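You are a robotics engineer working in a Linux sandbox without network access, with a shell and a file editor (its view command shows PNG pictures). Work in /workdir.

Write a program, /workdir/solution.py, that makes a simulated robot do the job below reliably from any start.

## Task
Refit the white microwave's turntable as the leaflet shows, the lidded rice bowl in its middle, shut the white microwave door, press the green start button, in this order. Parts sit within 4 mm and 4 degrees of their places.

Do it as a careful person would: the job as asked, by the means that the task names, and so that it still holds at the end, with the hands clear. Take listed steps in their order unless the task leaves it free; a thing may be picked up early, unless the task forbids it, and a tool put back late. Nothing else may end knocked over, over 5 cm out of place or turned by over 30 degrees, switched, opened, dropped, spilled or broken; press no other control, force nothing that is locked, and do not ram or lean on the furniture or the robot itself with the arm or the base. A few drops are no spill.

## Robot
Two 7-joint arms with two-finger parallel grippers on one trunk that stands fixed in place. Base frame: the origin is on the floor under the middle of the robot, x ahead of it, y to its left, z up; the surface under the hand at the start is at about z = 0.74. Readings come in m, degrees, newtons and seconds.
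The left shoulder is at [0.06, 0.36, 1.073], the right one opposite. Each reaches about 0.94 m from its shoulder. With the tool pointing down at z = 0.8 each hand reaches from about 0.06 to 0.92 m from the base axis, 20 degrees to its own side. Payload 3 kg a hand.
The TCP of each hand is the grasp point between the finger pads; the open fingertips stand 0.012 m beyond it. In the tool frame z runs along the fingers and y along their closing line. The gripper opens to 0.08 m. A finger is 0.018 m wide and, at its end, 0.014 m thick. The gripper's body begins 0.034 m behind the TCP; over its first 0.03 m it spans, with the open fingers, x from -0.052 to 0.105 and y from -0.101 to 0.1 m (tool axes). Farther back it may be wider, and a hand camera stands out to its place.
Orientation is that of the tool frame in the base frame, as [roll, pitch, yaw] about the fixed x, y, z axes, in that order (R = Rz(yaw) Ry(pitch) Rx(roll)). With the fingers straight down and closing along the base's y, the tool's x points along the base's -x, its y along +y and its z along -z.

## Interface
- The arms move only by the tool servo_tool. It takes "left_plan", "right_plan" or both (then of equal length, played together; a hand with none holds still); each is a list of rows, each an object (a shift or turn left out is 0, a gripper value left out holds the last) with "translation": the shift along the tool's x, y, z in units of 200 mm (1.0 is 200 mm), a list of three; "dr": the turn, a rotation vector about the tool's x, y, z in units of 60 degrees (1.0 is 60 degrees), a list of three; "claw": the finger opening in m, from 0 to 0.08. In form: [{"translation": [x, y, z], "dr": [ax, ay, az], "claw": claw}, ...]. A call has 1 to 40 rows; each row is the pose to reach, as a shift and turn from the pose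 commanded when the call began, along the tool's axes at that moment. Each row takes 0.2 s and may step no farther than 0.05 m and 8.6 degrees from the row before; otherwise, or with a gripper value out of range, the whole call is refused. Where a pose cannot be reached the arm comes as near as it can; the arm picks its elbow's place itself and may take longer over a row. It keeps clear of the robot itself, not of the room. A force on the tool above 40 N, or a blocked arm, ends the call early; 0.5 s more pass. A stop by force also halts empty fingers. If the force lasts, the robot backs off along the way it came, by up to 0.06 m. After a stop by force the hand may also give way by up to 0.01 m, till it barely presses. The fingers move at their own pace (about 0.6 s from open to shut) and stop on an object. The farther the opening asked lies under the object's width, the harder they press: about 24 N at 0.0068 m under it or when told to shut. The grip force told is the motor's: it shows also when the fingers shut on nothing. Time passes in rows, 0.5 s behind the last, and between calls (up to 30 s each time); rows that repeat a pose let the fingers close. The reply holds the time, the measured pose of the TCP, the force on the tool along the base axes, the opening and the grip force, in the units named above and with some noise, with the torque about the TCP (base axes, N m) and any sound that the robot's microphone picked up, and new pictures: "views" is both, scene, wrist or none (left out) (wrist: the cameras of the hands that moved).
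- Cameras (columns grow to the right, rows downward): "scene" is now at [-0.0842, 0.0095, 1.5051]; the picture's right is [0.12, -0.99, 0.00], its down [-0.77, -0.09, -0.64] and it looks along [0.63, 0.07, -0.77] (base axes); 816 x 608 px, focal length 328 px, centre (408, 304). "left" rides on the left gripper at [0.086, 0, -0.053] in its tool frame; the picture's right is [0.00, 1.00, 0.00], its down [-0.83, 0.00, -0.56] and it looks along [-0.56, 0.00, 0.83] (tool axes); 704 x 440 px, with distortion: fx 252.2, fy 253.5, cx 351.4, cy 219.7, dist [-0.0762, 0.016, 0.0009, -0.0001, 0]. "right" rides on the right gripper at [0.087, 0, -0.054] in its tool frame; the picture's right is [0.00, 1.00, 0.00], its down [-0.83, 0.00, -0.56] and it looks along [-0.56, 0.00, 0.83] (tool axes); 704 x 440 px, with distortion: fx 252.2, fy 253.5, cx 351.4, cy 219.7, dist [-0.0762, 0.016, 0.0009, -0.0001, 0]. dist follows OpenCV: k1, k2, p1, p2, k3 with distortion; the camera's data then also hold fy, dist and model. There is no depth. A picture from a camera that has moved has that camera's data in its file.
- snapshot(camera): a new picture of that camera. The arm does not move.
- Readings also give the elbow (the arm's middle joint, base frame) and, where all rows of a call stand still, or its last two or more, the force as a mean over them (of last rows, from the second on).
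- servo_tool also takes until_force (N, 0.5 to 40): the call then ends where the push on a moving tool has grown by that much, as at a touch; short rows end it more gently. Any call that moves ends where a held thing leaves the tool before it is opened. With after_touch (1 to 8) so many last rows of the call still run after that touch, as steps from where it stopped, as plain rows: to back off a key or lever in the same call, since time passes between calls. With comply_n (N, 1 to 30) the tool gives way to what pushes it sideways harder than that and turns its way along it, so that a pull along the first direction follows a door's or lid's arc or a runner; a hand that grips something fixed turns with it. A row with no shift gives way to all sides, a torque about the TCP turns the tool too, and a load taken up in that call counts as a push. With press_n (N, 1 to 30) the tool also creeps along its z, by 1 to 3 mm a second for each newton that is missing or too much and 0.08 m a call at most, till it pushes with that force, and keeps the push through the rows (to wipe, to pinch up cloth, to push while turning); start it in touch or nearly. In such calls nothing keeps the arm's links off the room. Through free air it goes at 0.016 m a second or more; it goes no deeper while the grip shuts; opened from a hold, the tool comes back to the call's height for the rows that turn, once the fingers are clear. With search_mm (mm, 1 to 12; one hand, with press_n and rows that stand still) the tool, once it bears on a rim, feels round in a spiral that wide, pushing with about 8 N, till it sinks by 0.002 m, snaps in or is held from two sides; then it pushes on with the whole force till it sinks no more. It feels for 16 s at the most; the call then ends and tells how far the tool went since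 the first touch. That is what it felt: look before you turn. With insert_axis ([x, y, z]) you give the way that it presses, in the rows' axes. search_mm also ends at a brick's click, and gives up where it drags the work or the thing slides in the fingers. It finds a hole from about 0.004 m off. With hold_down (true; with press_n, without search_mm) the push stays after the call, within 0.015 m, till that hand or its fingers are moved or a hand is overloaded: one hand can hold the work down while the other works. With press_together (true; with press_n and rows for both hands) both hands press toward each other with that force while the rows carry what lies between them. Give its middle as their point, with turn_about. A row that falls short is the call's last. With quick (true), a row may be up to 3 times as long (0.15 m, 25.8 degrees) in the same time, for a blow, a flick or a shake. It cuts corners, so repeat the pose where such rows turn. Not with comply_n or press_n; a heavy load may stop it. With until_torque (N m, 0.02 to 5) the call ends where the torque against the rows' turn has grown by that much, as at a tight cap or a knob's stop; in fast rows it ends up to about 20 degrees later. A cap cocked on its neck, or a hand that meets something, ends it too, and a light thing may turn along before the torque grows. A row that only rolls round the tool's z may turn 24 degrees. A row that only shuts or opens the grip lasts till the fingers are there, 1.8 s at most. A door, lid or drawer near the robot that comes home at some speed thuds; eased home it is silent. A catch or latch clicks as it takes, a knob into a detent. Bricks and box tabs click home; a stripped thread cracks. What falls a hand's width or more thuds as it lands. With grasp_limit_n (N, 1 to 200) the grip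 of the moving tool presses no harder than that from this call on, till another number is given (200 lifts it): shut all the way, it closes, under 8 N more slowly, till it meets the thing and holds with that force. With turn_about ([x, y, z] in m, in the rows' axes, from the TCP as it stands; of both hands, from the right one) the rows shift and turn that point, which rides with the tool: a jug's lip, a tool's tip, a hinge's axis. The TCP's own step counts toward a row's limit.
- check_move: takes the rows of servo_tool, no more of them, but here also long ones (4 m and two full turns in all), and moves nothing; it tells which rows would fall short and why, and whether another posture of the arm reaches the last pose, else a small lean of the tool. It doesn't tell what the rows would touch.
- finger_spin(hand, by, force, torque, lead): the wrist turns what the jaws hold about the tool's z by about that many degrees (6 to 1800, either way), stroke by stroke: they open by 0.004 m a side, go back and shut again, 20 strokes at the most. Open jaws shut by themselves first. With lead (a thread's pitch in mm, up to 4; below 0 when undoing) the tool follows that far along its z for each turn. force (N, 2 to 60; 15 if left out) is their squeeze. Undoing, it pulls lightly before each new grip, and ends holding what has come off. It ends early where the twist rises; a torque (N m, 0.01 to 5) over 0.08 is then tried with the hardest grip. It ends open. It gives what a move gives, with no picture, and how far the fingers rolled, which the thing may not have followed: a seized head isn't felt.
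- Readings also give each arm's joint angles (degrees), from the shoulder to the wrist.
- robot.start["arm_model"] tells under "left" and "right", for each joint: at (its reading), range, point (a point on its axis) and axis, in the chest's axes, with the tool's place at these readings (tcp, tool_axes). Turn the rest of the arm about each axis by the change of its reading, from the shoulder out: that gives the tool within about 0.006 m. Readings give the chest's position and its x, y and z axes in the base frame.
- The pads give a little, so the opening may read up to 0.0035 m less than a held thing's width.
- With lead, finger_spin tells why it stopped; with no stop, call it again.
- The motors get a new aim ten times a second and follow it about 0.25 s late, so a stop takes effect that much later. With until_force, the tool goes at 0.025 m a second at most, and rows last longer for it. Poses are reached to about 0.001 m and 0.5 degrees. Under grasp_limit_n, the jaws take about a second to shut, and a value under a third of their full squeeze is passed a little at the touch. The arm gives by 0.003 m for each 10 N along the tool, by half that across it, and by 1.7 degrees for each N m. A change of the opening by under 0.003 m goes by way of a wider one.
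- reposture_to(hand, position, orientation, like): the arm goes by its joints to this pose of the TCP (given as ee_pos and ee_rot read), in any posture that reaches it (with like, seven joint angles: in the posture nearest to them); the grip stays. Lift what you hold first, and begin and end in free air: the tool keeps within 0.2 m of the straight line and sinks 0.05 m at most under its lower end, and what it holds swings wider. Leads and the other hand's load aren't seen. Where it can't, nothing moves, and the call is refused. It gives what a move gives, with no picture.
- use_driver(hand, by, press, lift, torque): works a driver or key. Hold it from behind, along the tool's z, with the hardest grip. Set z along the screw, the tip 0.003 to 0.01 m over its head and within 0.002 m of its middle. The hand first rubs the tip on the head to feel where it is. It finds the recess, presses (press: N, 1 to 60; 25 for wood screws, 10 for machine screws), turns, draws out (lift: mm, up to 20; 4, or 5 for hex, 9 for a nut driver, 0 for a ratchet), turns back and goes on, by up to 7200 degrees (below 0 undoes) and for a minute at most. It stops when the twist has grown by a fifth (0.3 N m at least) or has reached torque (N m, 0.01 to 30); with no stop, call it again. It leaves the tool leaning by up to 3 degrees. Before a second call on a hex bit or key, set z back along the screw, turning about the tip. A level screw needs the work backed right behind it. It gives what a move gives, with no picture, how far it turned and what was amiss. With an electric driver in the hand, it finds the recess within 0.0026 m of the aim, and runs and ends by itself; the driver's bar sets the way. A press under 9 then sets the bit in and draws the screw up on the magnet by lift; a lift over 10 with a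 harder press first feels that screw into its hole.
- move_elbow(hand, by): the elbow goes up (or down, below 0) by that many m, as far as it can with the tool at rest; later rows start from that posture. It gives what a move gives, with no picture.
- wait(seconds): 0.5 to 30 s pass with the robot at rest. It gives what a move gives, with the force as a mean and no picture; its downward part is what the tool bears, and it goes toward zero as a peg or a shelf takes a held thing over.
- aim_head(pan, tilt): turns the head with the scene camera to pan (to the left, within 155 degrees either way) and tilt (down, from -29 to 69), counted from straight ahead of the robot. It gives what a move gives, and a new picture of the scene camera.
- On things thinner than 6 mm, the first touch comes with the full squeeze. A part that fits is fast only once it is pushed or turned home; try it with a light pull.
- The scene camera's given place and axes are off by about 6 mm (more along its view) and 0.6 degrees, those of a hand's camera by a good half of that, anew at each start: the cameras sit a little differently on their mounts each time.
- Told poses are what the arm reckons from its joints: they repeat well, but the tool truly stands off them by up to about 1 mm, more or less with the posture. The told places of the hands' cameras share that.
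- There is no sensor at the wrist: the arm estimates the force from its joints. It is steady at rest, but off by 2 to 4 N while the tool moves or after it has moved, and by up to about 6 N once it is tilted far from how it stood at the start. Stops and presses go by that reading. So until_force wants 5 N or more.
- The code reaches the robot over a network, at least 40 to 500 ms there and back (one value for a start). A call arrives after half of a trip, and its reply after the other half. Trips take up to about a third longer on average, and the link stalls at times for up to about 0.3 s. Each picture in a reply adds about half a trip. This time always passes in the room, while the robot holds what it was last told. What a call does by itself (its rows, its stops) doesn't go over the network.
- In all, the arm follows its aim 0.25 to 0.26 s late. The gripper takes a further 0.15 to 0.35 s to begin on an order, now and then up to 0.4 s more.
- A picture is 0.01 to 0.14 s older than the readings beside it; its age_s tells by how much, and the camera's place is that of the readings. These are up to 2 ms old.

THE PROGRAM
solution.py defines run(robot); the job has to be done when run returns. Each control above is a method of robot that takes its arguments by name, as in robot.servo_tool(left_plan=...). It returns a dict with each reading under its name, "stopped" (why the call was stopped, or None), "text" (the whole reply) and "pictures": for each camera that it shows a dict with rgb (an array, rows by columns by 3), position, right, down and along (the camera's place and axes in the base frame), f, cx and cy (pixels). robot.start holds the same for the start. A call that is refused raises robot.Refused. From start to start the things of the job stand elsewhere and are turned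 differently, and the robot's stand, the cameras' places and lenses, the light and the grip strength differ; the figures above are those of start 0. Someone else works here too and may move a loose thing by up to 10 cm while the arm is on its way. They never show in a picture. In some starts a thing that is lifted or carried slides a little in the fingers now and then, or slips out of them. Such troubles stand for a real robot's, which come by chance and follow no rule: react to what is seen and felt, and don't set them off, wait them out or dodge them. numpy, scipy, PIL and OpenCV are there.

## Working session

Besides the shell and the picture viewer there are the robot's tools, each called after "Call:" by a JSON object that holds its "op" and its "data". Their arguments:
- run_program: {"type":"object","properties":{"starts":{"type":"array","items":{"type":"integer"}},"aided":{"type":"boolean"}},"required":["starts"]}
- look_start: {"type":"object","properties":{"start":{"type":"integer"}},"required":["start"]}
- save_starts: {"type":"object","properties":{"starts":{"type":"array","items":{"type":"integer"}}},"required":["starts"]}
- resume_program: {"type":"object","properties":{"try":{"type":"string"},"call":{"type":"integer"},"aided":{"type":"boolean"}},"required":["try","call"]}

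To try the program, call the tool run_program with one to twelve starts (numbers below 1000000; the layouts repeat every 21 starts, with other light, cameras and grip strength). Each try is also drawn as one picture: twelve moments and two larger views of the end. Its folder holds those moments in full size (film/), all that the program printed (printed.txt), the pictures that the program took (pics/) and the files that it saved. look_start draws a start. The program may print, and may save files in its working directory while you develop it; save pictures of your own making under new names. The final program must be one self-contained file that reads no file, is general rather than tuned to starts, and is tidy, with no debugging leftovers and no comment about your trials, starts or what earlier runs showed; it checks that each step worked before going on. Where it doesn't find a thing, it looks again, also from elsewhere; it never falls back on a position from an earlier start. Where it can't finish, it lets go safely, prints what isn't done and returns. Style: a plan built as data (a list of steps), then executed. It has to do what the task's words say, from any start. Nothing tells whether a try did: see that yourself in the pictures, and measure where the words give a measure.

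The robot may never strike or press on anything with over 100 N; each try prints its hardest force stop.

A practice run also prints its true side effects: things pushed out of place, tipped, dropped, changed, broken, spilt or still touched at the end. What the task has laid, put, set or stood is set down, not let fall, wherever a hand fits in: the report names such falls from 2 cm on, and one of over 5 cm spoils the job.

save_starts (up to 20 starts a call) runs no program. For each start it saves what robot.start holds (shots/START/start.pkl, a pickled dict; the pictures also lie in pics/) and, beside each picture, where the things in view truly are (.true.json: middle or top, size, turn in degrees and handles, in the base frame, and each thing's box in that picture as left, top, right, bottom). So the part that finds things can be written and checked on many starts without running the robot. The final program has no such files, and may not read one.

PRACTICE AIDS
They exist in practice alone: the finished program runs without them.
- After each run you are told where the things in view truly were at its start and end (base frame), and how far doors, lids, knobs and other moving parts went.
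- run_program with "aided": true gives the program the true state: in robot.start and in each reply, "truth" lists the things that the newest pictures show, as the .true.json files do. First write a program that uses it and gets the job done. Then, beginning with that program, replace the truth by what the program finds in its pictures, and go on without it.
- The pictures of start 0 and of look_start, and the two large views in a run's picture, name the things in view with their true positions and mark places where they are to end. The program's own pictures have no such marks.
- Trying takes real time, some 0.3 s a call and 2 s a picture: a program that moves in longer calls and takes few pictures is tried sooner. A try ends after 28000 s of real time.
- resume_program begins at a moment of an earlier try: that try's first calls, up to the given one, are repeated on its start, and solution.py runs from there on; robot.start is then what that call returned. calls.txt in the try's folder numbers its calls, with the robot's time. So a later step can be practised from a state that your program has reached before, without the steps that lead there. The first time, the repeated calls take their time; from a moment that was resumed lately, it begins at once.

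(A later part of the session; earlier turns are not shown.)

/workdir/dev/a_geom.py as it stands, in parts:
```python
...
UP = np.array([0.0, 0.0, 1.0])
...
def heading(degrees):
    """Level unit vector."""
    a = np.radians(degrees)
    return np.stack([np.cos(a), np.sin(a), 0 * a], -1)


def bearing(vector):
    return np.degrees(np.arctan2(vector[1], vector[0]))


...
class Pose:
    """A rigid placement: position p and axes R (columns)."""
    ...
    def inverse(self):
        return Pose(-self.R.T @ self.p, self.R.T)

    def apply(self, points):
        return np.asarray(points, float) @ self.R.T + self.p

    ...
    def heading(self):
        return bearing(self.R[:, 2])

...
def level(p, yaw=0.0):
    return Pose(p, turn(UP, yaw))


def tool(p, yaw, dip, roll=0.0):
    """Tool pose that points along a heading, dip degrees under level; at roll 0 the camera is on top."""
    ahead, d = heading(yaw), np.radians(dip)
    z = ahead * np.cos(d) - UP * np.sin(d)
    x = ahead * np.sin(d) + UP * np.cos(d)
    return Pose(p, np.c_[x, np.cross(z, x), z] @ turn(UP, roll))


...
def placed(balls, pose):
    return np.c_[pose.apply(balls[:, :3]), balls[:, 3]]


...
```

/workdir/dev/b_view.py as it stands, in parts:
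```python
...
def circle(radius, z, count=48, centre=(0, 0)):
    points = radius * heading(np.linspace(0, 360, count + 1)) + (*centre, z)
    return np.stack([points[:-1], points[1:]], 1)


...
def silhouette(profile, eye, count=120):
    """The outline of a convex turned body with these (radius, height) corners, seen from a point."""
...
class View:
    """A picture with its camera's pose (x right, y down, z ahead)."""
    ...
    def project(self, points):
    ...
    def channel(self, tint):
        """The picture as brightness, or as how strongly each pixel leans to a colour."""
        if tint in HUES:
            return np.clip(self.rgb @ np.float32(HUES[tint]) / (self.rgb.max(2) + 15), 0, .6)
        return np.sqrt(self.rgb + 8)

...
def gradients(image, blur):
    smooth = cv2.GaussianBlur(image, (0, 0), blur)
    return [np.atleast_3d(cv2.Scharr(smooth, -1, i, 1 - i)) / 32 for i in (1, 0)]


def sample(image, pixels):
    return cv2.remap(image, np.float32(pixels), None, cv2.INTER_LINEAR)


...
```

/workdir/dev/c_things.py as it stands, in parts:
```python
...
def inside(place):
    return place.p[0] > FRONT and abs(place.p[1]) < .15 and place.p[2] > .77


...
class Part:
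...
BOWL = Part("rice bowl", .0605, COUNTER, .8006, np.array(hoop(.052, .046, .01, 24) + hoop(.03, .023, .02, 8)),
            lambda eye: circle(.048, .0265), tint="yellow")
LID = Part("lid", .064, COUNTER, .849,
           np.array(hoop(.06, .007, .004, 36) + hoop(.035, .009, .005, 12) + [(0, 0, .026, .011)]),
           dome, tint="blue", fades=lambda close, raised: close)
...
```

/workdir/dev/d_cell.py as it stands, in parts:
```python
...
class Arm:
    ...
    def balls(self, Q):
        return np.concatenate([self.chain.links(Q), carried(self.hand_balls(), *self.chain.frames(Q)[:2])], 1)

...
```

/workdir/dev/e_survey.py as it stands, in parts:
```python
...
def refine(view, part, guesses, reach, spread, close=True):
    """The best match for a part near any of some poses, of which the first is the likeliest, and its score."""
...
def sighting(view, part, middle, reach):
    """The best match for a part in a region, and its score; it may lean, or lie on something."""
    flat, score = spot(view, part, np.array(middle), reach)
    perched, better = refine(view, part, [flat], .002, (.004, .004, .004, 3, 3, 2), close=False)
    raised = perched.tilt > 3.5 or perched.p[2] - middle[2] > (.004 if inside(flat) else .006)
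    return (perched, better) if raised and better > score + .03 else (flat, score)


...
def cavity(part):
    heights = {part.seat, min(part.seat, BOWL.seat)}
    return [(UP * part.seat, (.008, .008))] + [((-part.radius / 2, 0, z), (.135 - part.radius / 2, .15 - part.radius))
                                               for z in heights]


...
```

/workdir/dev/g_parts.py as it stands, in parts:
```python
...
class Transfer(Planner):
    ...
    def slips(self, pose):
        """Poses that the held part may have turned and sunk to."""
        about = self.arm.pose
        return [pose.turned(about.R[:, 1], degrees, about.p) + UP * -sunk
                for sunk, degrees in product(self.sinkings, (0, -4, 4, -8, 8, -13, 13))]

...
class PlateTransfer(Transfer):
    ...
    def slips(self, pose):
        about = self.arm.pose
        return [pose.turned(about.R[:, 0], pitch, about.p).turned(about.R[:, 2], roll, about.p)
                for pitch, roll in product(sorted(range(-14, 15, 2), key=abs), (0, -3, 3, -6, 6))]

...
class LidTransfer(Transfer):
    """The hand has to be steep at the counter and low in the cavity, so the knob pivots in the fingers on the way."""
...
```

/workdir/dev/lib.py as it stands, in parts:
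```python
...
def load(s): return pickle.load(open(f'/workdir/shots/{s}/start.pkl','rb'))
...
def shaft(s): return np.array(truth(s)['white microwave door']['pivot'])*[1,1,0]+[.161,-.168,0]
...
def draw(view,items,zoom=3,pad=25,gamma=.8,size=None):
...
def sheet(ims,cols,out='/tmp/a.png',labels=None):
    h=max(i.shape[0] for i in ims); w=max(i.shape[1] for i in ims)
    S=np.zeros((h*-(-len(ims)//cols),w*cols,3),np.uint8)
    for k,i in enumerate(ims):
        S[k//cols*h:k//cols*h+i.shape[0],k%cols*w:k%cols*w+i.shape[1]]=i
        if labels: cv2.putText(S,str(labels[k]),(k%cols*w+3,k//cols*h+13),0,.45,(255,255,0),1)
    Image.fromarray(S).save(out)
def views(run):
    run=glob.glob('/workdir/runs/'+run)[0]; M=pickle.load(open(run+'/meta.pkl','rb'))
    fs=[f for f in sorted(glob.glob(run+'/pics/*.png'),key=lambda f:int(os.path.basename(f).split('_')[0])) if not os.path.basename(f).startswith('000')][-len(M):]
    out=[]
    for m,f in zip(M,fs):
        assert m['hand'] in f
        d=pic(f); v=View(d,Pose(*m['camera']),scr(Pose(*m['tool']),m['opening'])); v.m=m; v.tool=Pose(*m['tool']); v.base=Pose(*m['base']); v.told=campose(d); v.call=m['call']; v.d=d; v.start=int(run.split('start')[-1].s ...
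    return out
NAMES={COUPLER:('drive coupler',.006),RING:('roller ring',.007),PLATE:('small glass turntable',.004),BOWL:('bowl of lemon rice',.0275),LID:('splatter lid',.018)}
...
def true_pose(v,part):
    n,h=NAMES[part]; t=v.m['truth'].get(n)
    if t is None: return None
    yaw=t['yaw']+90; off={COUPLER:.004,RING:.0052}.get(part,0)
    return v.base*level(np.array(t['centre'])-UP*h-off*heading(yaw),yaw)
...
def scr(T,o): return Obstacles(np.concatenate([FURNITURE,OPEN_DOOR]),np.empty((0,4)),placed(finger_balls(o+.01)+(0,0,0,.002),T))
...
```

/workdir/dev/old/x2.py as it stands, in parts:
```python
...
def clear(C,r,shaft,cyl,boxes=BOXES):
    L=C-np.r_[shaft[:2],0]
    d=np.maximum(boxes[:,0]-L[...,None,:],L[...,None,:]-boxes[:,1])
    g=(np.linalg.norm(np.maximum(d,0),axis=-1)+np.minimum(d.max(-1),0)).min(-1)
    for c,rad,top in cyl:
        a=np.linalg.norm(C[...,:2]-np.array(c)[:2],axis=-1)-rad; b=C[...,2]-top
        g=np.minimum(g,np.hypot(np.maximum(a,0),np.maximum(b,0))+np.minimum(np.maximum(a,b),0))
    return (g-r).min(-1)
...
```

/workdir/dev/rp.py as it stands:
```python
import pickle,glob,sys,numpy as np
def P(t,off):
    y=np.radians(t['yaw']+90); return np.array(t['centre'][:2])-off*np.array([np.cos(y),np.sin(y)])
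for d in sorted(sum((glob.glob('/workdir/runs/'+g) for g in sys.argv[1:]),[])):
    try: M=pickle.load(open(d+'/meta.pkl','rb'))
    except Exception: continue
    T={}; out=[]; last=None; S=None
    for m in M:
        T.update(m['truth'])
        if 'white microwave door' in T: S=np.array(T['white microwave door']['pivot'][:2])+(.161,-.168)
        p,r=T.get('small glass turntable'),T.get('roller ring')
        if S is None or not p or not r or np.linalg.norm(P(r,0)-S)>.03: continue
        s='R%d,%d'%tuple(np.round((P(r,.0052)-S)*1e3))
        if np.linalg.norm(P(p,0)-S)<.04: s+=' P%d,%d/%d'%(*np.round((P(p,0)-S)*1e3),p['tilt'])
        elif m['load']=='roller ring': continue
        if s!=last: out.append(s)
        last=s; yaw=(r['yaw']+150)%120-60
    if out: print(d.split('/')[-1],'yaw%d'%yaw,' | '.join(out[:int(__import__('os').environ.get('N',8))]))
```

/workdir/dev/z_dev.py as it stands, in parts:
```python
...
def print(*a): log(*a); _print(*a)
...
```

```bash
cd /workdir/runs && for d in 046_* 045_* 044_* 043_*; do [ -f $d/log.txt ] || continue; f=$(grep '^STATE 0' $d/log.txt | sed 's/.*array//; s/  */ /g'); g=$(grep -B40 '^goal' $d/log.txt | grep -E '^goal|^  #' | tail -2 | awk 'NR==1{a=$2} NR==2{print a,$0}' | sed 's/  */ /g'); [ -n "$f" ] && echo "$d $f $g"; done; cat /workdir/dev/lib.py; cat /workdir/dev/t23.py
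```

```text
046_start21 ([ 0.6, -0.2, -0. ]), np.float64(0.21)) r goal [-0.0002 0.0002 0.783 ]
046_start23 ([ 1.8, -0.9, 0. ]), np.float64(0.1)) l goal [ 0.0002 -0.0008 0.783 ]
046_start24 ([ 0.2, -1.5, 0.1]), np.float64(0.44)) r goal [-0.0006 -0.0002 0.783 ]
046_start26 ([-1.6, -0.1, 0.1]), np.float64(0.12)) r goal [-0.0018 0.0004 0.783 ]
046_start27 ([-0.6, 0.5, 0.1]), np.float64(0.16)) l goal [-0.003 0.002 0.783]
046_start31 ([-2.3, -0.3, -0. ]), np.float64(0.04)) r goal [-0.001 0.0006 0.783 ]
046_start32 ([-0.9, -0.3, 0. ]), np.float64(0.25)) r goal [-0.0014 0.0006 0.783 ]
046_start33 ([-0.6, -2. , -0.1]), np.float64(0.18)) l goal [ 0.0006 -0.002 0.783 ]
046_start36 ([-0.8, -0.2, 0.1]), np.float64(0.12)) r goal [-0.0006 -0.0002 0.783 ]
046_start37 ([-0.4, -1. , 0.1]), np.float64(0.49)) l goal [ 0.0004 -0.0004 0.783 ]
046_start39 ([0.1, 0.2, 0. ]), np.float64(0.16)) r goal [-0.0002 0.0002 0.783 ]
046_start41 ([-1.7, -0.6, 0.1]), np.float64(0.38)) l goal [-0.0008 -0.0014 0.783 ]
043_start1 ([0.6, 0.1, 0.1]), np.float64(0.37)) r goal [0.0002 0. 0.783 ]
043_start10 ([-1.5, 0. , -0.1]), np.float64(0.21)) r goal [-0.0006 0.0002 0.783 ]
043_start11 ([-0.7, 0.8, 0.1]), np.float64(0.19)) r goal [-0.0014 0.0006 0.783 ]
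043_start13 ([-1.8, 0.3, 0. ]), np.float64(0.26)) r goal [-0.0008 0.0002 0.783 ]
043_start19 ([-1.4, -0.5, 0.1]), np.float64(0.48)) r goal [-0.001 -0.0004 0.783 ]
043_start7 ([-0.9, -0.2, -0.1]), np.float64(0.02)) l goal [-0.0042 0. 0.783 ]
043_start8 ([-0.2, -1.4, 0.1]), np.float64(0.14)) l goal [ 0.0008 -0.0002 0.783 ]
043_start9 ([-1.8, -0.4, 0.1]), np.float64(0.0)) r goal [-0.0012 0.001 0.783 ]
import sys,os,json,glob,pickle,re
from PIL import Image
D='/workdir/dev/'
exec(''.join(open(f).read() for f in sorted(glob.glob(D+'[a-h]_*.py'))))
np.set_printoptions(precision=4,suppress=True,linewidth=200)
def load(s): return pickle.load(open(f'/workdir/shots/{s}/start.pkl','rb'))
def truth(s):
    o={}
    for f in glob.glob(f'/workdir/shots/{s%21}/pics/*.true.json'):
        for t in json.load(open(f))['things']: o[t['name']]=t
    return o
def shaft(s): return np.array(truth(s)['white microwave door']['pivot'])*[1,1,0]+[.161,-.168,0]
def pic(f):
    f=f.replace('.png',''); d=json.load(open(f+'.json')); d['rgb']=np.array(Image.open(f+'.png').convert('RGB')); return d
def campose(d): return Pose.from_axes(d['position'],[d['right'],d['down'],d['along']])
def toolpose(st,h): return Pose(st[h+'_ee_pos'],Rotation.from_euler('xyz',st[h+'_ee_rot'],degrees=True).as_matrix())
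def draw(view,items,zoom=3,pad=25,gamma=.8,size=None):
    pts=[view.project(p.apply(o)).mean(1) for o,p in items]
    H,W=view.rgb.shape[:2]
    lo=np.clip(pts[0].min(0)-pad,0,[W-20,H-20]).astype(int); hi=np.clip(pts[0].max(0)+pad,lo+20,[W,H]).astype(int)
    if size: zoom=min(size[0]/(hi-lo)[0],size[1]/(hi-lo)[1])
    im=view.rgb[lo[1]:hi[1],lo[0]:hi[0]]; im=(255*np.clip(im/np.percentile(im,99.8),0,1)**gamma).astype(np.uint8)
    im=cv2.resize(im,None,fx=zoom,fy=zoom,interpolation=cv2.INTER_CUBIC)
    for P,c in zip(pts,[(255,0,0),(0,255,0),(0,0,255),(255,0,255),(0,255,255),(255,255,0)]*3):
        for u in (P-lo+.5)*zoom-.5:
            if np.abs(u).max()<5000: cv2.circle(im,(int(round(u[0])),int(round(u[1]))),1,c,-1)
    return im
def ortho(view,o,a,b,na,nb,res):
    P=np.array(o)+np.arange(na)[None,:,None]*res*np.array(a)+np.arange(nb)[:,None,None]*res*np.array(b)
    return cv2.remap(view.rgb,view.project(P),None,cv2.INTER_CUBIC).clip(0,255).astype(np.uint8)
def sheet(ims,cols,out='/tmp/a.png',labels=None):
    h=max(i.shape[0] for i in ims); w=max(i.shape[1] for i in ims)
    S=np.zeros((h*-(-len(ims)//cols),w*cols,3),np.uint8)
    for k,i in enumerate(ims):
        S[k//cols*h:k//cols*h+i.shape[0],k%cols*w:k%cols*w+i.shape[1]]=i
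        if labels: cv2.putText(S,str(labels[k]),(k%cols*w+3,k//cols*h+13),0,.45,(255,255,0),1)
    Image.fromarray(S).save(out)
def views(run):
    run=glob.glob('/workdir/runs/'+run)[0]; M=pickle.load(open(run+'/meta.pkl','rb'))
    fs=[f for f in sorted(glob.glob(run+'/pics/*.png'),key=lambda f:int(os.path.basename(f).split('_')[0])) if not os.path.basename(f).startswith('000')][-len(M):]
    out=[]
    for m,f in zip(M,fs):
        assert m['hand'] in f
        d=pic(f); v=View(d,Pose(*m['camera']),scr(Pose(*m['tool']),m['opening'])); v.m=m; v.tool=Pose(*m['tool']); v.base=Pose(*m['base']); v.told=campose(d); v.call=m['call']; v.d=d; v.start=int(run.split('start')[-1].split('_')[0]); out.append(v)
    return out
NAMES={COUPLER:('drive coupler',.006),RING:('roller ring',.007),PLATE:('small glass turntable',.004),BOWL:('bowl of lemon rice',.0275),LID:('splatter lid',.018)}
def recal(run):
    """views in the true room frame, mounts fitted anew"""
    V=views(run); E={}
    for v in V:
        h=v.m['hand']; T=v.base.inverse()*v.tool; v.camera=T.inverse()*v.told
        if h not in E:
            sp=(.012,.001); E[h]=search(v,pad_outline(v.m['opening']),Pose([0,0,0]),grid(x=sp,y=sp,z=sp),(.003,.003,.004,.4,.4,.4),blur=2.0,tries=2)[0].inverse()
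        v.base=Pose(-shaft(v.start)); v.tool=v.base*T; v.camera=v.tool*E[h]*v.camera; v.screens=scr(v.tool,v.m['opening'])
    return V
def true_pose(v,part):
    n,h=NAMES[part]; t=v.m['truth'].get(n)
    if t is None: return None
    yaw=t['yaw']+90; off={COUPLER:.004,RING:.0052}.get(part,0)
    return v.base*level(np.array(t['centre'])-UP*h-off*heading(yaw),yaw)
def cached():
    out=[]
    for r,L in pickle.load(open('/tmp/A.pkl','rb')).items():
        for d,p,R,m,tp,tR,s in L:
            v=View(d,Pose(p,R),scr(Pose(tp,tR),m['opening'])); v.m=m; v.tool=Pose(tp,tR); v.start=s; v.base=Pose(-shaft(s)); v.call=m['call']; out.append(v)
    return out
def offline(s):
    class R: start=load(s%21)
    c=Cell(R); c.stand_at(Pose(-shaft(s))); T=truth(s)
    class V: m={'truth':T}; base=c.base
    for p in PARTS:
        P=true_pose(V,p)
        if P: c.places[p]=P
    for a in c.arms:
        c.readings[a.name+'_joint angles']=PARKED
    return c
def hd(P):
    z=P.R[:,2]; return 'h%.0f d%.0f'%(np.degrees(np.arctan2(z[1],z[0])),np.degrees(np.arcsin(-z[2])))
def worst(ob,balls,way):
    way=dense(way,.012); B=carried(balls,np.array([k.p for k in way]),np.array([k.R for k in way]))
    g=ob.gap(B[:,:,None]); i,j=np.unravel_index(g.argmin(),g.shape); return '%.1fmm ball %s at %s'%(g.min()*1e3,balls[j].round(3),B[i,j,:3].round(3))
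def armlimit(arm,way,ob):
    room,q=arm.plan(way,ob)
    if q is None: return 'no plan'
    Q=q[None]; g=(9,); sl=(99,)
    for k,P in enumerate(dense(way)):
        Q,_=arm.chain.approach(Q,P,3); L=arm.chain.links(Q)[0]; G=ob.gap(L[:,None]); S=np.minimum(Q[0]-arm.chain.low,arm.chain.high-Q[0])
        if G.min()<g[0]: g=(round(float(G.min()),3),int(G.argmin()),L[G.argmin(),:3].round(2),k)
        if S.min()<sl[0]: sl=(round(float(S.min()),1),'j%d'%(S.argmin()+1),k,Q[0].round())
    return room.round(3),g,sl,len(dense(way))
def scr(T,o): return Obstacles(np.concatenate([FURNITURE,OPEN_DOOR]),np.empty((0,4)),placed(finger_balls(o+.01)+(0,0,0,.002),T))
def deaths(arm,way,ob,n=6):
    Q=arm.chain.postures(way[-1]); W=dense(way[::-1]); out=[]
    for k,P in enumerate(W):
        if not len(Q): break
        Q,m=arm.chain.approach(Q,P,2); L=arm.chain.links(Q); G=ob.gap(L[:,:,None]); S=np.minimum(Q-arm.chain.low,arm.chain.high-Q)
        dead=(G.min(1)<0)|(S.min(1)<-1)|(m>.01)
        for i in np.where(dead)[0]: out.append('   %d/%d %s q%s %s'%(k,len(W),P.p.round(2),Q[i].round().astype(int).tolist(),'link %d %s'%(G[i].argmin(),L[i,G[i].argmin(),:3].round(2)) if G[i].min()<0 else 'j%d'%(S[i].argmin()+1) if S[i].min()<-1 else 'miss'))
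        Q=Q[~dead]
    print(arm.name,'alive',len(Q),'of',len(Q)+len(out)); print('\n'.join(out[-n:]))
from lib import *
import time
log=lambda *a:0
K={k.part.name:k for k in (CouplerTransfer,RingTransfer,BowlTransfer,LidTransfer)}
name=sys.argv[1]; R=[]
for r in sorted(sum((glob.glob('/workdir/runs/'+g) for g in sys.argv[2:]),[])):
    for v in views(os.path.basename(r)):
        if v.m['load'] and name in v.m['load']:
            k=K[v.m['load']]; p=k.part; T=true_pose(v,p)
            if not T: continue
            class S:
                sinkings=k.sinkings
                class arm: pose=v.tool
            E=v.tool*Pose(*v.m['hold']); G=k.slips(S,E); h=UP*NAMES[p][1]; o=[]
            if np.linalg.norm(T.p-E.p)>.02: continue
            for g in (G[:7],G):
                P,s=refine(v,p,g,.01,(.002,.002,.002,2,2,3)); o.append([*(P.apply(h)-T.apply(h))*1e3,P.tilt-v.m['truth'][NAMES[p][0]]['tilt'],s])
            o=np.array(o); R.append(o)
            if np.abs(o[0,:3]-o[1,:3]).max()>1.5 or abs(o[1,2])>3: print(r[-7:],v.call,o[0].round(1),o[1].round(1),o[:,4].round(2))
R=np.array(R); print(len(R),R.mean(0).round(2),R.std(0).round(2),sep='\n')
```

```bash
cd /workdir/dev && cat > t36.py <<'E'
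from lib import *
log=lambda *a:0
ims=[];lab=[]
for r in sorted(glob.glob('/workdir/runs/046_*')+glob.glob('/workdir/runs/043_*')):
    V=views(os.path.basename(r)); S=V[-1].base.apply(shaft(V[-1].start))
    for v in V:
        T=true_pose(v,BOWL)
        if v.m['by'][1]=='inspect' and T and inside(T):
            L=true_pose(v,LID)
            if L and inside(L): continue
            P,s=sighting(v,BOWL,*cavity(BOWL)[0])
            print(r[-12:],v.call,'frame',(S[:2]*1e3).round(1),'err',((P.p-T.p)*1e3).round(1),round(float(s),2),v.camera.p.round(3),'rel',((T.p-S)*1e3).round(1)[:2])
            ims.append(draw(v,[(circle(.0605,.055),T),(circle(.048,.0265),T)],size=(420,330))); lab.append(r[-7:])
            break
        v.fields.clear()
sheet(ims[8:17],3,labels=lab[8:17])
E
python3 t36.py
```

```text
/043_start19 168 frame [-1.4 -0.5] err [ 2.  -0.1  0. ] 0.73 [-0.188 -0.001  0.973] rel [2. 1.]
s/043_start7 194 frame [-0.9 -0.2] err [1.5 0.2 0.2] 0.7 [-0.189 -0.001  0.972] rel [-0.  1.]
s/043_start8 205 frame [-0.2 -1.4] err [-0.6  0.7  0. ] 0.72 [-0.194 -0.001  0.971] rel [-1.  1.]
s/043_start9 190 frame [-1.8 -0.4] err [2.2 1.6 0. ] 0.7 [-0.186  0.002  0.964] rel [ 2. -1.]
/046_start21 208 frame [ 0.6 -0.2] err [0.2 0.7 0.1] 0.72 [-0.187  0.003  0.968] rel [-2. -1.]
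/046_start23 286 frame [ 1.8 -0.9] err [-2.9 -0.5  0.1] 0.7 [-0.188  0.     0.964] rel [-0.  1.]
/046_start26 141 frame [-1.6 -0.1] err [2.  0.1 0. ] 0.69 [-0.194 -0.005  0.968] rel [ 2. -1.]
/046_start27 188 frame [-0.6  0.5] err [1.  0.2 0. ] 0.72 [-0.192 -0.     0.975] rel [0. 0.]
/046_start31 217 frame [-2.3 -0.3] err [3.4 0.1 0.1] 0.68 [-0.189 -0.002  0.975] rel [-1.  1.]
/046_start32 257 frame [-0.9 -0.3] err [1.4 0.  0.1] 0.69 [-0.196  0.     0.977] rel [1. 2.]
/046_start33 239 frame [-0.6 -2. ] err [1.5 1.5 0.2] 0.76 [-0.187 -0.002  0.975] rel [-1.  1.]
/046_start36 186 frame [-0.8 -0.2] err [ 1.2  0.1 -0. ] 0.71 [-0.194  0.004  0.976] rel [3. 1.]
/046_start37 274 frame [-0.4 -1. ] err [ 1.   0.8 -0. ] 0.71 [-0.194  0.002  0.978] rel [1. 1.]
/046_start39 174 frame [0.1 0.2] err [-0.4 -0.   0.1] 0.72 [-0.19  -0.     0.969] rel [ 1. -1.]
/046_start41 314 frame [-1.7 -0.6] err [2.5 0.7 0. ] 0.7 [-0.195 -0.002  0.98 ] rel [-0.  1.]
```

View /tmp/a.png

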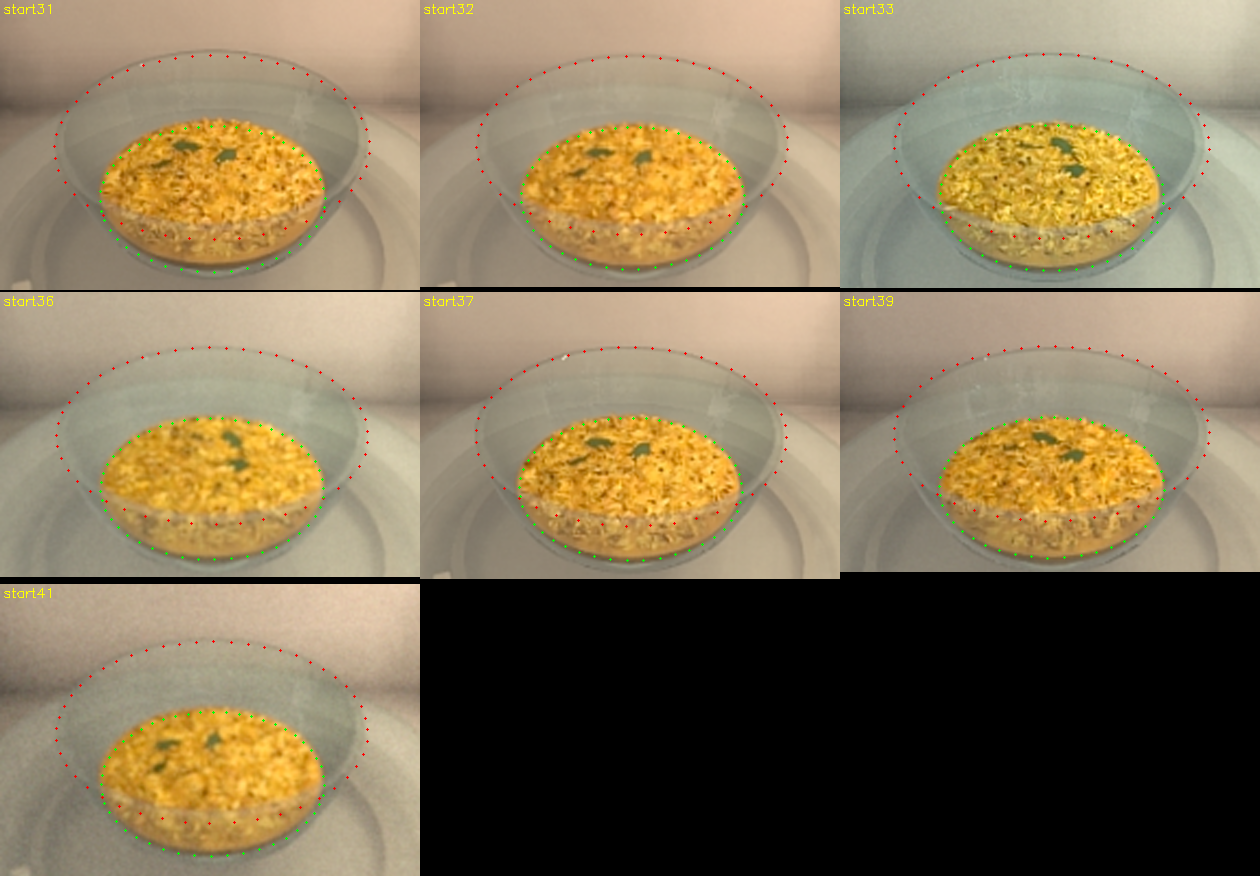

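```bash
cd /workdir/dev && ls t3*.py && cat > t37.py <<'E'
from lib import *
log=lambda *a:0
ims=[];lab=[];H=[]
for r in sorted(glob.glob('/workdir/runs/046_*')+glob.glob('/workdir/runs/043_*')+glob.glob('/workdir/runs/03[89]_*')):
    try: V=views(os.path.basename(r))
    except Exception: continue
    for v in V:
        T=true_pose(v,BOWL)
        if v.m['load']=='lid' and v.m['by'][0]=='seat' and T:
            L=true_pose(v,LID); H.append((r[-11:],v.d,v.camera.p,v.camera.R,v.m,T.p,L and L.p))
            im=v.rgb.astype(np.uint8).copy()
            for u in v.project(T.apply(np.concatenate([circle(.0605,.055),circle(.048,.0265)]))).mean(1):
                if np.abs(u).max()<3000: cv2.circle(im,(int(u[0]),int(u[1])),1,(255,0,0),-1)
            ims.append(im); lab.append(r[-7:]); break
pickle.dump(H,open('/tmp/H.pkl','wb')); print(len(H))
sheet(ims[-4:],2,labels=lab[-4:])
E
python3 t37.py
```

```text
t3.py
t30.py
t31.py
t32.py
t33.py
t34.py
t35.py
t36.py
t37.py
19
```

View /tmp/a.png

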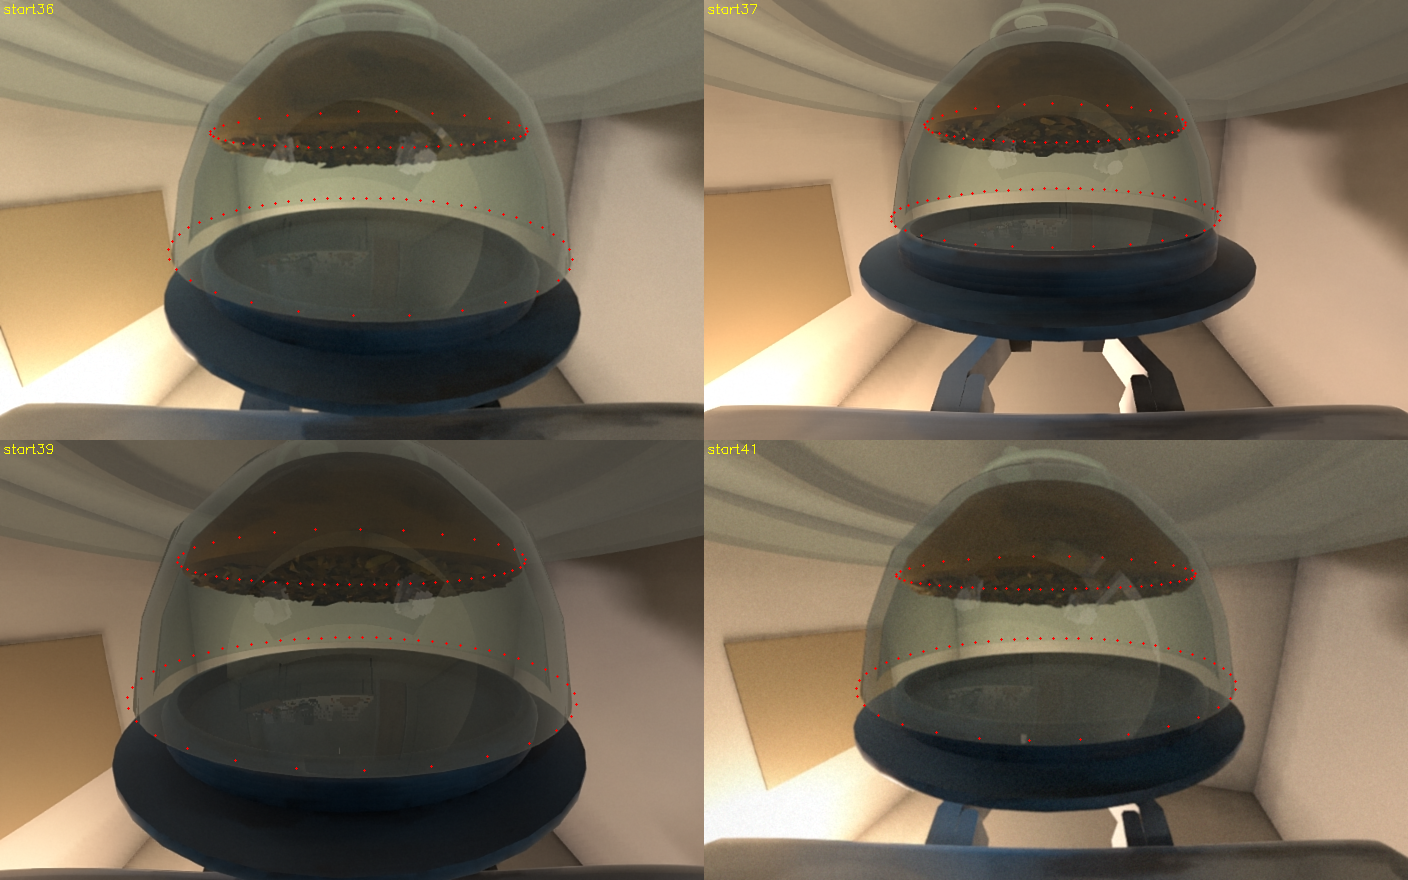

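```bash
cd /workdir/dev && cat > t38.py <<'E'
from lib import *
log=lambda *a:0
H=pickle.load(open('/tmp/H.pkl','rb')); W=[]
for n,d,p,R,m,B,L in H:
    v=View(d,Pose(p,R),scr(Pose(*m['tool']),m['opening'])); W.append((n,v,level(B),L,m))
# mean edge strength on (r,z) of tangent points
rs=np.arange(.015,.066,.00025); zs=np.arange(0,.058,.00025); A=0
for n,v,T,L,m in W:
    g=gradients(v.channel(None),1.0); G=np.sqrt((g[0]**2+g[1]**2).sum(2)); G=G/(G+np.median(G)*4)
    e=v.camera.p-T.p; D=np.hypot(*e[:2]); b=bearing(e)
    for s in (-1,1):
        P=T.p+ (rs[:,None]*heading(b+s*np.degrees(np.arccos(np.clip(rs/D,0,1)))))[None]+zs[:,None,None]*UP
        A=A+sample(G,v.project(P))
A=A/len(W)/2
from scipy.signal import find_peaks
for z in range(4,56,3):
    a=A[z*4]; k,_=find_peaks(a,prominence=.04); print(z,[(round(rs[i]*1e3,1),round(float(a[i]),2)) for i in k])
E
python3 t38.py | sed 's/np.float64//g'
```

```text
4 [((30.3), 0.47), ((34.3), 0.35)]
7 [((32.3), 0.46), ((36.8), 0.36)]
10 [((35.3), 0.45), ((39.3), 0.36)]
13 [((37.8), 0.45), ((41.8), 0.35), ((43.0), 0.35)]
16 [((40.5), 0.48), ((44.3), 0.37)]
19 [((19.3), 0.4), ((43.0), 0.46), ((47.8), 0.41)]
22 [((19.0), 0.37), ((23.0), 0.43), ((45.3), 0.51), ((49.3), 0.45)]
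25 [((26.0), 0.51), ((40.3), 0.34), ((46.3), 0.52), ((50.3), 0.43)]
28 [((21.5), 0.46), ((28.8), 0.5), ((38.0), 0.44), ((40.3), 0.43), ((47.3), 0.61), ((51.5), 0.45)]
31 [((18.3), 0.51), ((23.8), 0.5), ((31.3), 0.53), ((43.8), 0.6), ((49.5), 0.31), ((52.8), 0.43)]
34 [((24.8), 0.73), ((50.5), 0.34), ((54.0), 0.4)]
37 [((27.5), 0.25), ((34.8), 0.31), ((41.3), 0.24), ((51.8), 0.35), ((55.3), 0.42)]
40 [((36.3), 0.3), ((52.8), 0.37), ((56.3), 0.45)]
43 [((22.0), 0.24), ((37.5), 0.32), ((43.3), 0.24), ((53.3), 0.38), ((57.0), 0.44)]
46 [((38.5), 0.32), ((47.0), 0.23), ((54.0), 0.4), ((57.8), 0.46)]
49 [((39.0), 0.42), ((54.8), 0.44), ((58.3), 0.5)]
52 [((39.3), 0.58), ((55.3), 0.46), ((59.0), 0.51)]
55 [((39.5), 0.38), ((48.8), 0.6), ((59.8), 0.53)]
```

```bash
cd /workdir/dev && cat > t39.py <<'E'
from lib import *
log=lambda *a:0
H=pickle.load(open('/tmp/H.pkl','rb'))
RICE=np.array([(30,4),(45.2,21.7),(47.3,28)])/1e3; OUT=np.array([(34.3,4),(49.2,21.5),(56.3,40),(59.8,55)])/1e3; INN=np.array([(50.5,34),(52.8,40),(55.6,53)])/1e3
def flanks(profile,eye):
    o=silhouette(profile,eye); return o[np.abs(o[:,0,2]-o[:,1,2])>.0005]
R=[]
for n,d,p,Rm,m,B,L in H:
    v=View(d,Pose(p,Rm),scr(Pose(*m['tool']),m['opening'])); T=level(B); tl=Pose(*m['tool'])
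    class S:
        sinkings=LidTransfer.sinkings
        class arm: pose=tl
    P,s=refine(v,LID,LidTransfer.slips(S,tl*Pose(*m['hold'])),.01,(.002,.002,.002,2,2,3)); le=(P.apply(UP*.018)-L-UP*.018)*1e3
    o=[]
    for body in (lambda e:flanks(RICE,e), lambda e:np.concatenate([flanks(RICE,e),flanks(OUT,e)]), lambda e:np.concatenate([flanks(RICE,e),silhouette(OUT,e)]), lambda e:silhouette(OUT,e)):
        part=Part('b',.06,0,0,None,body)
        F,sc=refine(v,part,[T+(.002,-.001,0)],.004,(.003,.003,.001,0,0,0)); o.append([*((F.p-T.p)*1e3-le)[:2],sc])
    o=np.array(o); R.append(o); print(n,le.round(1),*[k.round(2) for k in o])
R=np.array(R); print(R.mean(0).round(2),R.std(0).round(2),sep='\n')
E
python3 t39.py | sed 's/  */ /g'
```

```text
/038_start1 [0.6 0.5 0.8] [-1.68 -0.32 0.58] [-1.46 -0.25 0.56] [-0.89 -0.28 0.59] [-1. -0.3 0.66]
/038_start2 [-0. 0.4 -0.5] [-2.39 0. 0.76] [-1.58 0.09 0.64] [-1.23 0.12 0.64] [-1.28 0.11 0.63]
/038_start5 [-1.8 0.8 -0.5] [-1.4 -0.45 0.76] [-0.69 -0.47 0.69] [-0.45 -0.42 0.74] [-0.48 -0.45 0.78]
039_start15 [ 1.2 -0.4 0.5] [-2.1 0.98 0.57] [-0.8 0.48 0.5 ] [-0.78 0.68 0.63] [-0.83 0.71 0.66]
043_start19 [0.4 0.4 1. ] [-1.45 -0.73 0.72] [-0.53 -0.8 0.7 ] [-1.37 0.71 0.44] [-0.14 -0.76 0.76]
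/043_start7 [0.2 0.4 1.3] [-1.24 -0.14 0.67] [-0.3 -0.07 0.62] [-1.79 1.54 0.39] [-0.03 -0.01 0.72]
/043_start8 [-0. 0.6 1.3] [-1.01 0.27 0.68] [-0.33 0.16 0.62] [0.1 0.23 0.65] [0.02 0.22 0.66]
/043_start9 [0.9 0.4 0.7] [-2.05 -0.23 0.74] [-1.5 -0.28 0.7 ] [-1.3 -0.26 0.77] [-1.29 -0.25 0.78]
046_start21 [ 0.1 -0. 1.7] [-1.24 0.36 0.69] [-0.39 0.34 0.64] [-1.72 2.08 0.44] [-0.18 0.36 0.76]
046_start23 [ 1. -1.3 0.6] [-1.39 -0.01 0.63] [-0.79 -0.05 0.55] [-0.63 -0.02 0.61] [-0.68 -0.02 0.66]
046_start26 [0.4 0.5 1.6] [-1.67 -0.55 0.69] [-0.89 -0.43 0.65] [-0.35 -0.4 0.4 ] [-0.21 -0.37 0.38]
046_start27 [1.9 0.2 1. ] [-4.28 0.06 0.81] [-2.39 -0.7 0.58] [ 2.12 -0.68 0.51] [ 7.29 -3.07 0.51]
046_start31 [0.8 1.5 0.8] [-1.53 -0.85 0.72] [-0.78 -0.83 0.69] [-0.2 -0.96 0.72] [-0.31 -0.92 0.78]
046_start32 [0.1 0.1 0.5] [-1.74 -0.27 0.76] [-1.22 -0.33 0.72] [-0.76 -0.39 0.73] [-0.83 -0.36 0.75]
046_start33 [ 0.9 -0.4 1.9] [-2.34 0.87 0.7 ] [-1.26 0.48 0.64] [-1.91 2.61 0.42] [-0.89 0.41 0.74]
046_start36 [0.1 0.3 1.2] [-1.93 0.01 0.71] [-1.13 -0.08 0.65] [-0.69 -0.12 0.68] [-0.78 -0.1 0.72]
046_start37 [ 0.1 -0.1 0.2] [-1.89 -0.33 0.8 ] [-0.91 -0.38 0.69] [-0.34 -0.52 0.7 ] [-0.4 -0.49 0.67]
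046_start39 [ 0.9 -0.6 1.7] [-1.91 0.6 0.71] [-1.33 0.6 0.67] [-2.61 -1. 0.46] [-2.6 -0.97 0.47]
046_start41 [ 0.3 -0.7 1.3] [-2.17 1.58 0.69] [-1.13 1.12 0.59] [-0.75 1.13 0.62] [-0.86 1.21 0.64]
[[-1.86 0.04 0.7 ]
 [-1.02 -0.07 0.64]
 [-0.82 0.21 0.59]
 [-0.29 -0.26 0.67]]
[[0.68 0.6 0.06]
 [0.5 0.5 0.06]
 [0.96 0.98 0.12]
 [1.88 0.85 0.11]]
```

```bash
cd /workdir/dev && cat > t40.py <<'E'
from lib import *
log=lambda *a:0
K={k.part.name:k for k in (CouplerTransfer,RingTransfer,BowlTransfer,LidTransfer)}
name=sys.argv[1]
for r in sorted(sum((glob.glob('/workdir/runs/'+g) for g in sys.argv[2:]),[])):
    o=[]; z0=None
    for v in views(os.path.basename(r)):
        if v.m['load'] and name in v.m['load']:
            k=K[v.m['load']]; p=k.part; T=true_pose(v,p)
            if v.m['by'][1]=='fetch': z0=Pose(*v.m['hold']).inverse().p[2]; o.append('|')
            class S:
                sinkings=k.sinkings
                class arm: pose=v.tool
            P,s=refine(v,p,k.slips(S,v.tool*Pose(*v.m['hold'])),.01,(.002,.002,.002,2,2,3))
            sag=v.tool.p[2]-z0+p.balls[:,2].min()-placed(p.balls,P)[:,2].min()
            o.append('%.1f(%.0f/%s)'%(sag*1e3,(v.tool.p[2]-z0-T.p[2])*1e3 if T else 99,T and v.m['truth'][NAMES[p][0]]['tilt']))
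        v.fields.clear()
    print(r[-7:],' '.join(o))
E
python3 t40.py ring '046_*'; python3 t40.py lid '046_*' '043_*'
```

```text
start21 | -0.4(0/0) -2.0(-0/0) | -1.1(1/0) -1.7(-0/0)
start23 | 2.1(0/0) 4.1(0/0) | 6.6(-2/1) | 10.6(-4/2) 2.8(-4/2)
start24 | -0.8(-1/1) -0.9(-2/1)
start26 | -0.9(-0/0) -1.8(-1/0)
start27 | 0.0(-2/1) -0.8(-1/0)
start31 | 1.1(-0/0) -0.6(1/0) | -2.1(-1/1) -1.5(-2/2)
start32 | -1.2(-0/0) 1.7(-1/0) | 0.1(-2/1) | -1.6(-0/0) -2.0(-1/1)
start33 | -0.9(-0/0) 1.5(0/0) | -1.0(-1/1) 1.5(-2/1)
start36 | -0.8(-0/0) 0.1(1/0)
start37 | 9.2(6/3) | 7.2(4/3) 8.3(4/3) | -1.8(-1/0) -1.1(-1/1)
start39 | -0.1(0/0) -1.0(0/0)
start41 | 9.2(7/2) 9.6(8/2) | -0.9(0/0) | 7.6(0/7) 5.1(-1/7) | 24.7(9/4) 29.1(10/4) | -1.0(-1/0) -0.5(1/0) | -1.5(-1/0) -1.7(-0/0)
_start1 
start10 
start11 
start13 
start19 | 1.7(-0/0) 1.7(0/0) -1.5(-1/1) -1.4(-2/1)
_start7 | 1.2(-0/0) 1.9(2/2) 0.4(-0/1) 0.1(-0/1)
_start8 | 0.5(1/0) 1.5(0/0) -1.9(-1/1) -1.9(-1/1)
_start9 | 1.2(0/0) 1.8(0/0) -1.2(-2/1) -0.8(-1/1)
start21 | 1.3(-0/0) 1.8(0/3) -0.7(-0/1) -0.6(-0/1)
start23 | 0.6(0/0) 6.0(2/4) 3.2(1/2) 3.4(2/2)
start24 
start26 | 0.6(0/0) 0.7(-0/0) -1.7(-1/1) -1.6(-1/1)
start27 | 1.5(1/0) 13.4(8/7) 16.5(8/11) 21.3(8/16)
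start31 | 1.4(-0/0) 2.3(1/0) -0.2(-0/1) -0.3(-1/1)
start32 | 1.0(-0/0) 1.2(-1/0) -1.6(-1/0) -1.8(-2/0)
start33 | 1.3(-0/0) 2.9(3/2) | 1.7(0/0) 1.9(0/0) -1.1(-0/0) -1.6(-0/0)
start36 | 1.4(0/0) 2.0(0/1) -0.9(-0/1) -1.4(-1/1)
start37 | 7.0(5/1) 10.5(8/1) 16.1(7/9) 9.7(7/3) | 1.9(-0/0) 2.0(0/0) -1.5(-1/0) -0.8(-1/0)
start39 | 0.5(-0/0) 1.0(0/0) -1.9(-1/0) -1.7(-1/0)
start41 | 1.6(-0/0) | 1.3(-0/0) 7.3(1/7) 2.6(0/3) 2.6(1/3)
```

```bash
cd /workdir/dev && N=20 python3 rp.py '046_*' | sed 's/046_start//'; ls /workdir/runs/046_start21; cat rep.py
```

```text
21 yaw-15 R0,-2 | R-1,0 | R-1,0 P-13,1/13 | R4,0 P-18,0/9 | R4,2 P3,-2/8 | R0,3 P1,0/3 | R-8,2 P-8,0/5 | R3,0 P7,-2/4 | R-2,0 P3,-3/4 | R-3,0 P2,-3/1 | R-3,0 P-4,-2/0 | R-3,0 P-3,-1/0
23 yaw-8 R0,1 | R-4,-1 | R0,1 | R0,1 P-17,0/15 | R3,0 P-25,-13/9 | R3,0 P-9,-11/7 | R2,0 P-11,-10/3 | R-1,0 P-10,-5/5 | R0,1 P-2,-6/6 | R-1,4 P8,-1/5 | R-6,3 P3,0/5 | R-7,2 P3,0/0 | R-7,2 P-3,-1/0 | R-1,4 P2,0/0
24 yaw-13 R-2,2 | R-2,2 P-12,-2/17 | R4,3 P-18,0/9 | R4,5 P3,0/8 | R2,5 P4,1/2 | R0,5 P2,0/0
26 yaw2 R1,-3 | R1,-3 P-7,-1/11 | R6,-4 P-18,-5/8 | R5,-4 P5,-2/7 | R4,-4 P5,-3/2 | R0,-3 P1,-2/0 | R2,-1 P3,-1/0
27 yaw-11 R-1,0 | R-1,0 P-8,-1/13 | R3,0 P-15,-1/8 | R3,0 P4,0/7 | R2,0 P5,0/2 | R2,0 P4,1/2 | R2,0 P1,1/3 | R1,-1 P0,0/0 | R1,-1 P1,0/0 | R1,-1 P-3,-1/0 | R1,-1 P-3,-2/0
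31 yaw-10 R0,3 | R0,0 | R0,0 P-10,1/15 | R3,0 P-10,0/8 | R3,0 P5,0/8 | R1,0 P4,1/2 | R-3,0 P0,0/0 | R0,1 P2,0/0 | R0,0 P-2,0/0 | R0,0 P-1,0/0
32 yaw-11 R-1,1 | R-3,0 | R0,1 | R0,1 P-9,1/13 | R3,-2 P-12,3/7 | R3,-2 P2,0/7 | R1,-2 P2,1/3 | R0,-2 P0,1/0
33 yaw-7 R1,1 | R-1,1 | R-1,1 P-14,4/16 | R3,-1 P-22,-10/8 | R2,0 P3,0/7 | R-2,1 P1,0/3 | R-7,2 P-3,-1/0 | R-1,3 P3,-1/0
36 yaw0 R0,0 | R0,0 P-7,1/12 | R4,0 P-11,1/8 | R4,0 P3,0/7 | R2,0 P4,0/2 | R2,0 P1,1/0 | R2,0 P1,0/0 | R2,0 P2,1/0
37 yaw-11 R0,0 | R0,0 P-11,-1/16 | R3,-2 P-13,0/8 | R3,-2 P3,0/7 | R2,-2 P4,0/2 | R1,-2 P1,0/0 | R1,-2 P2,1/0 | R1,-2 P-1,2/0
39 yaw-10 R0,2 | R0,2 P-8,1/12 | R3,1 P-12,0/7 | R3,1 P3,-1/7 | R1,2 P3,0/2 | R-1,2 P1,-1/0
41 yaw-12 R8,-6 | R2,1 | R3,2 | R3,2 P-13,-1/13 | R5,1 P-11,2/8 | R4,1 P3,0/8 | R1,1 P0,0/3 | R-2,0 P0,0/0
calls.txt
film
film.png
log.txt
meta.pkl
pics
printed.txt
solution.py
state_0.pkl
state_1.pkl
state_2.pkl
state_3.pkl
state_4.pkl
state_5.pkl
state_6.pkl
state_7.pkl
state_8.pkl
#!/usr/bin/env python3
"""stdin: blocks '@@ file' / old / '==>' / new"""
import sys,re
for block in re.split(r'^@@ ',sys.stdin.read(),flags=re.M)[1:]:
    f,rest=block.split('\n',1); old,new=re.split(r'^==>\n',rest,flags=re.M); old,new=old[:-1],new[:-1]
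    f='/workdir/dev/'+f.strip(); s=open(f).read()
    if s.count(old)!=1: print('FAILED',s.count(old),f,old[:70]); continue
    open(f,'w').write(s.replace(old,new) if new else s.replace(old+'\n','') if old+'\n' in s else s.replace(old,''))
```

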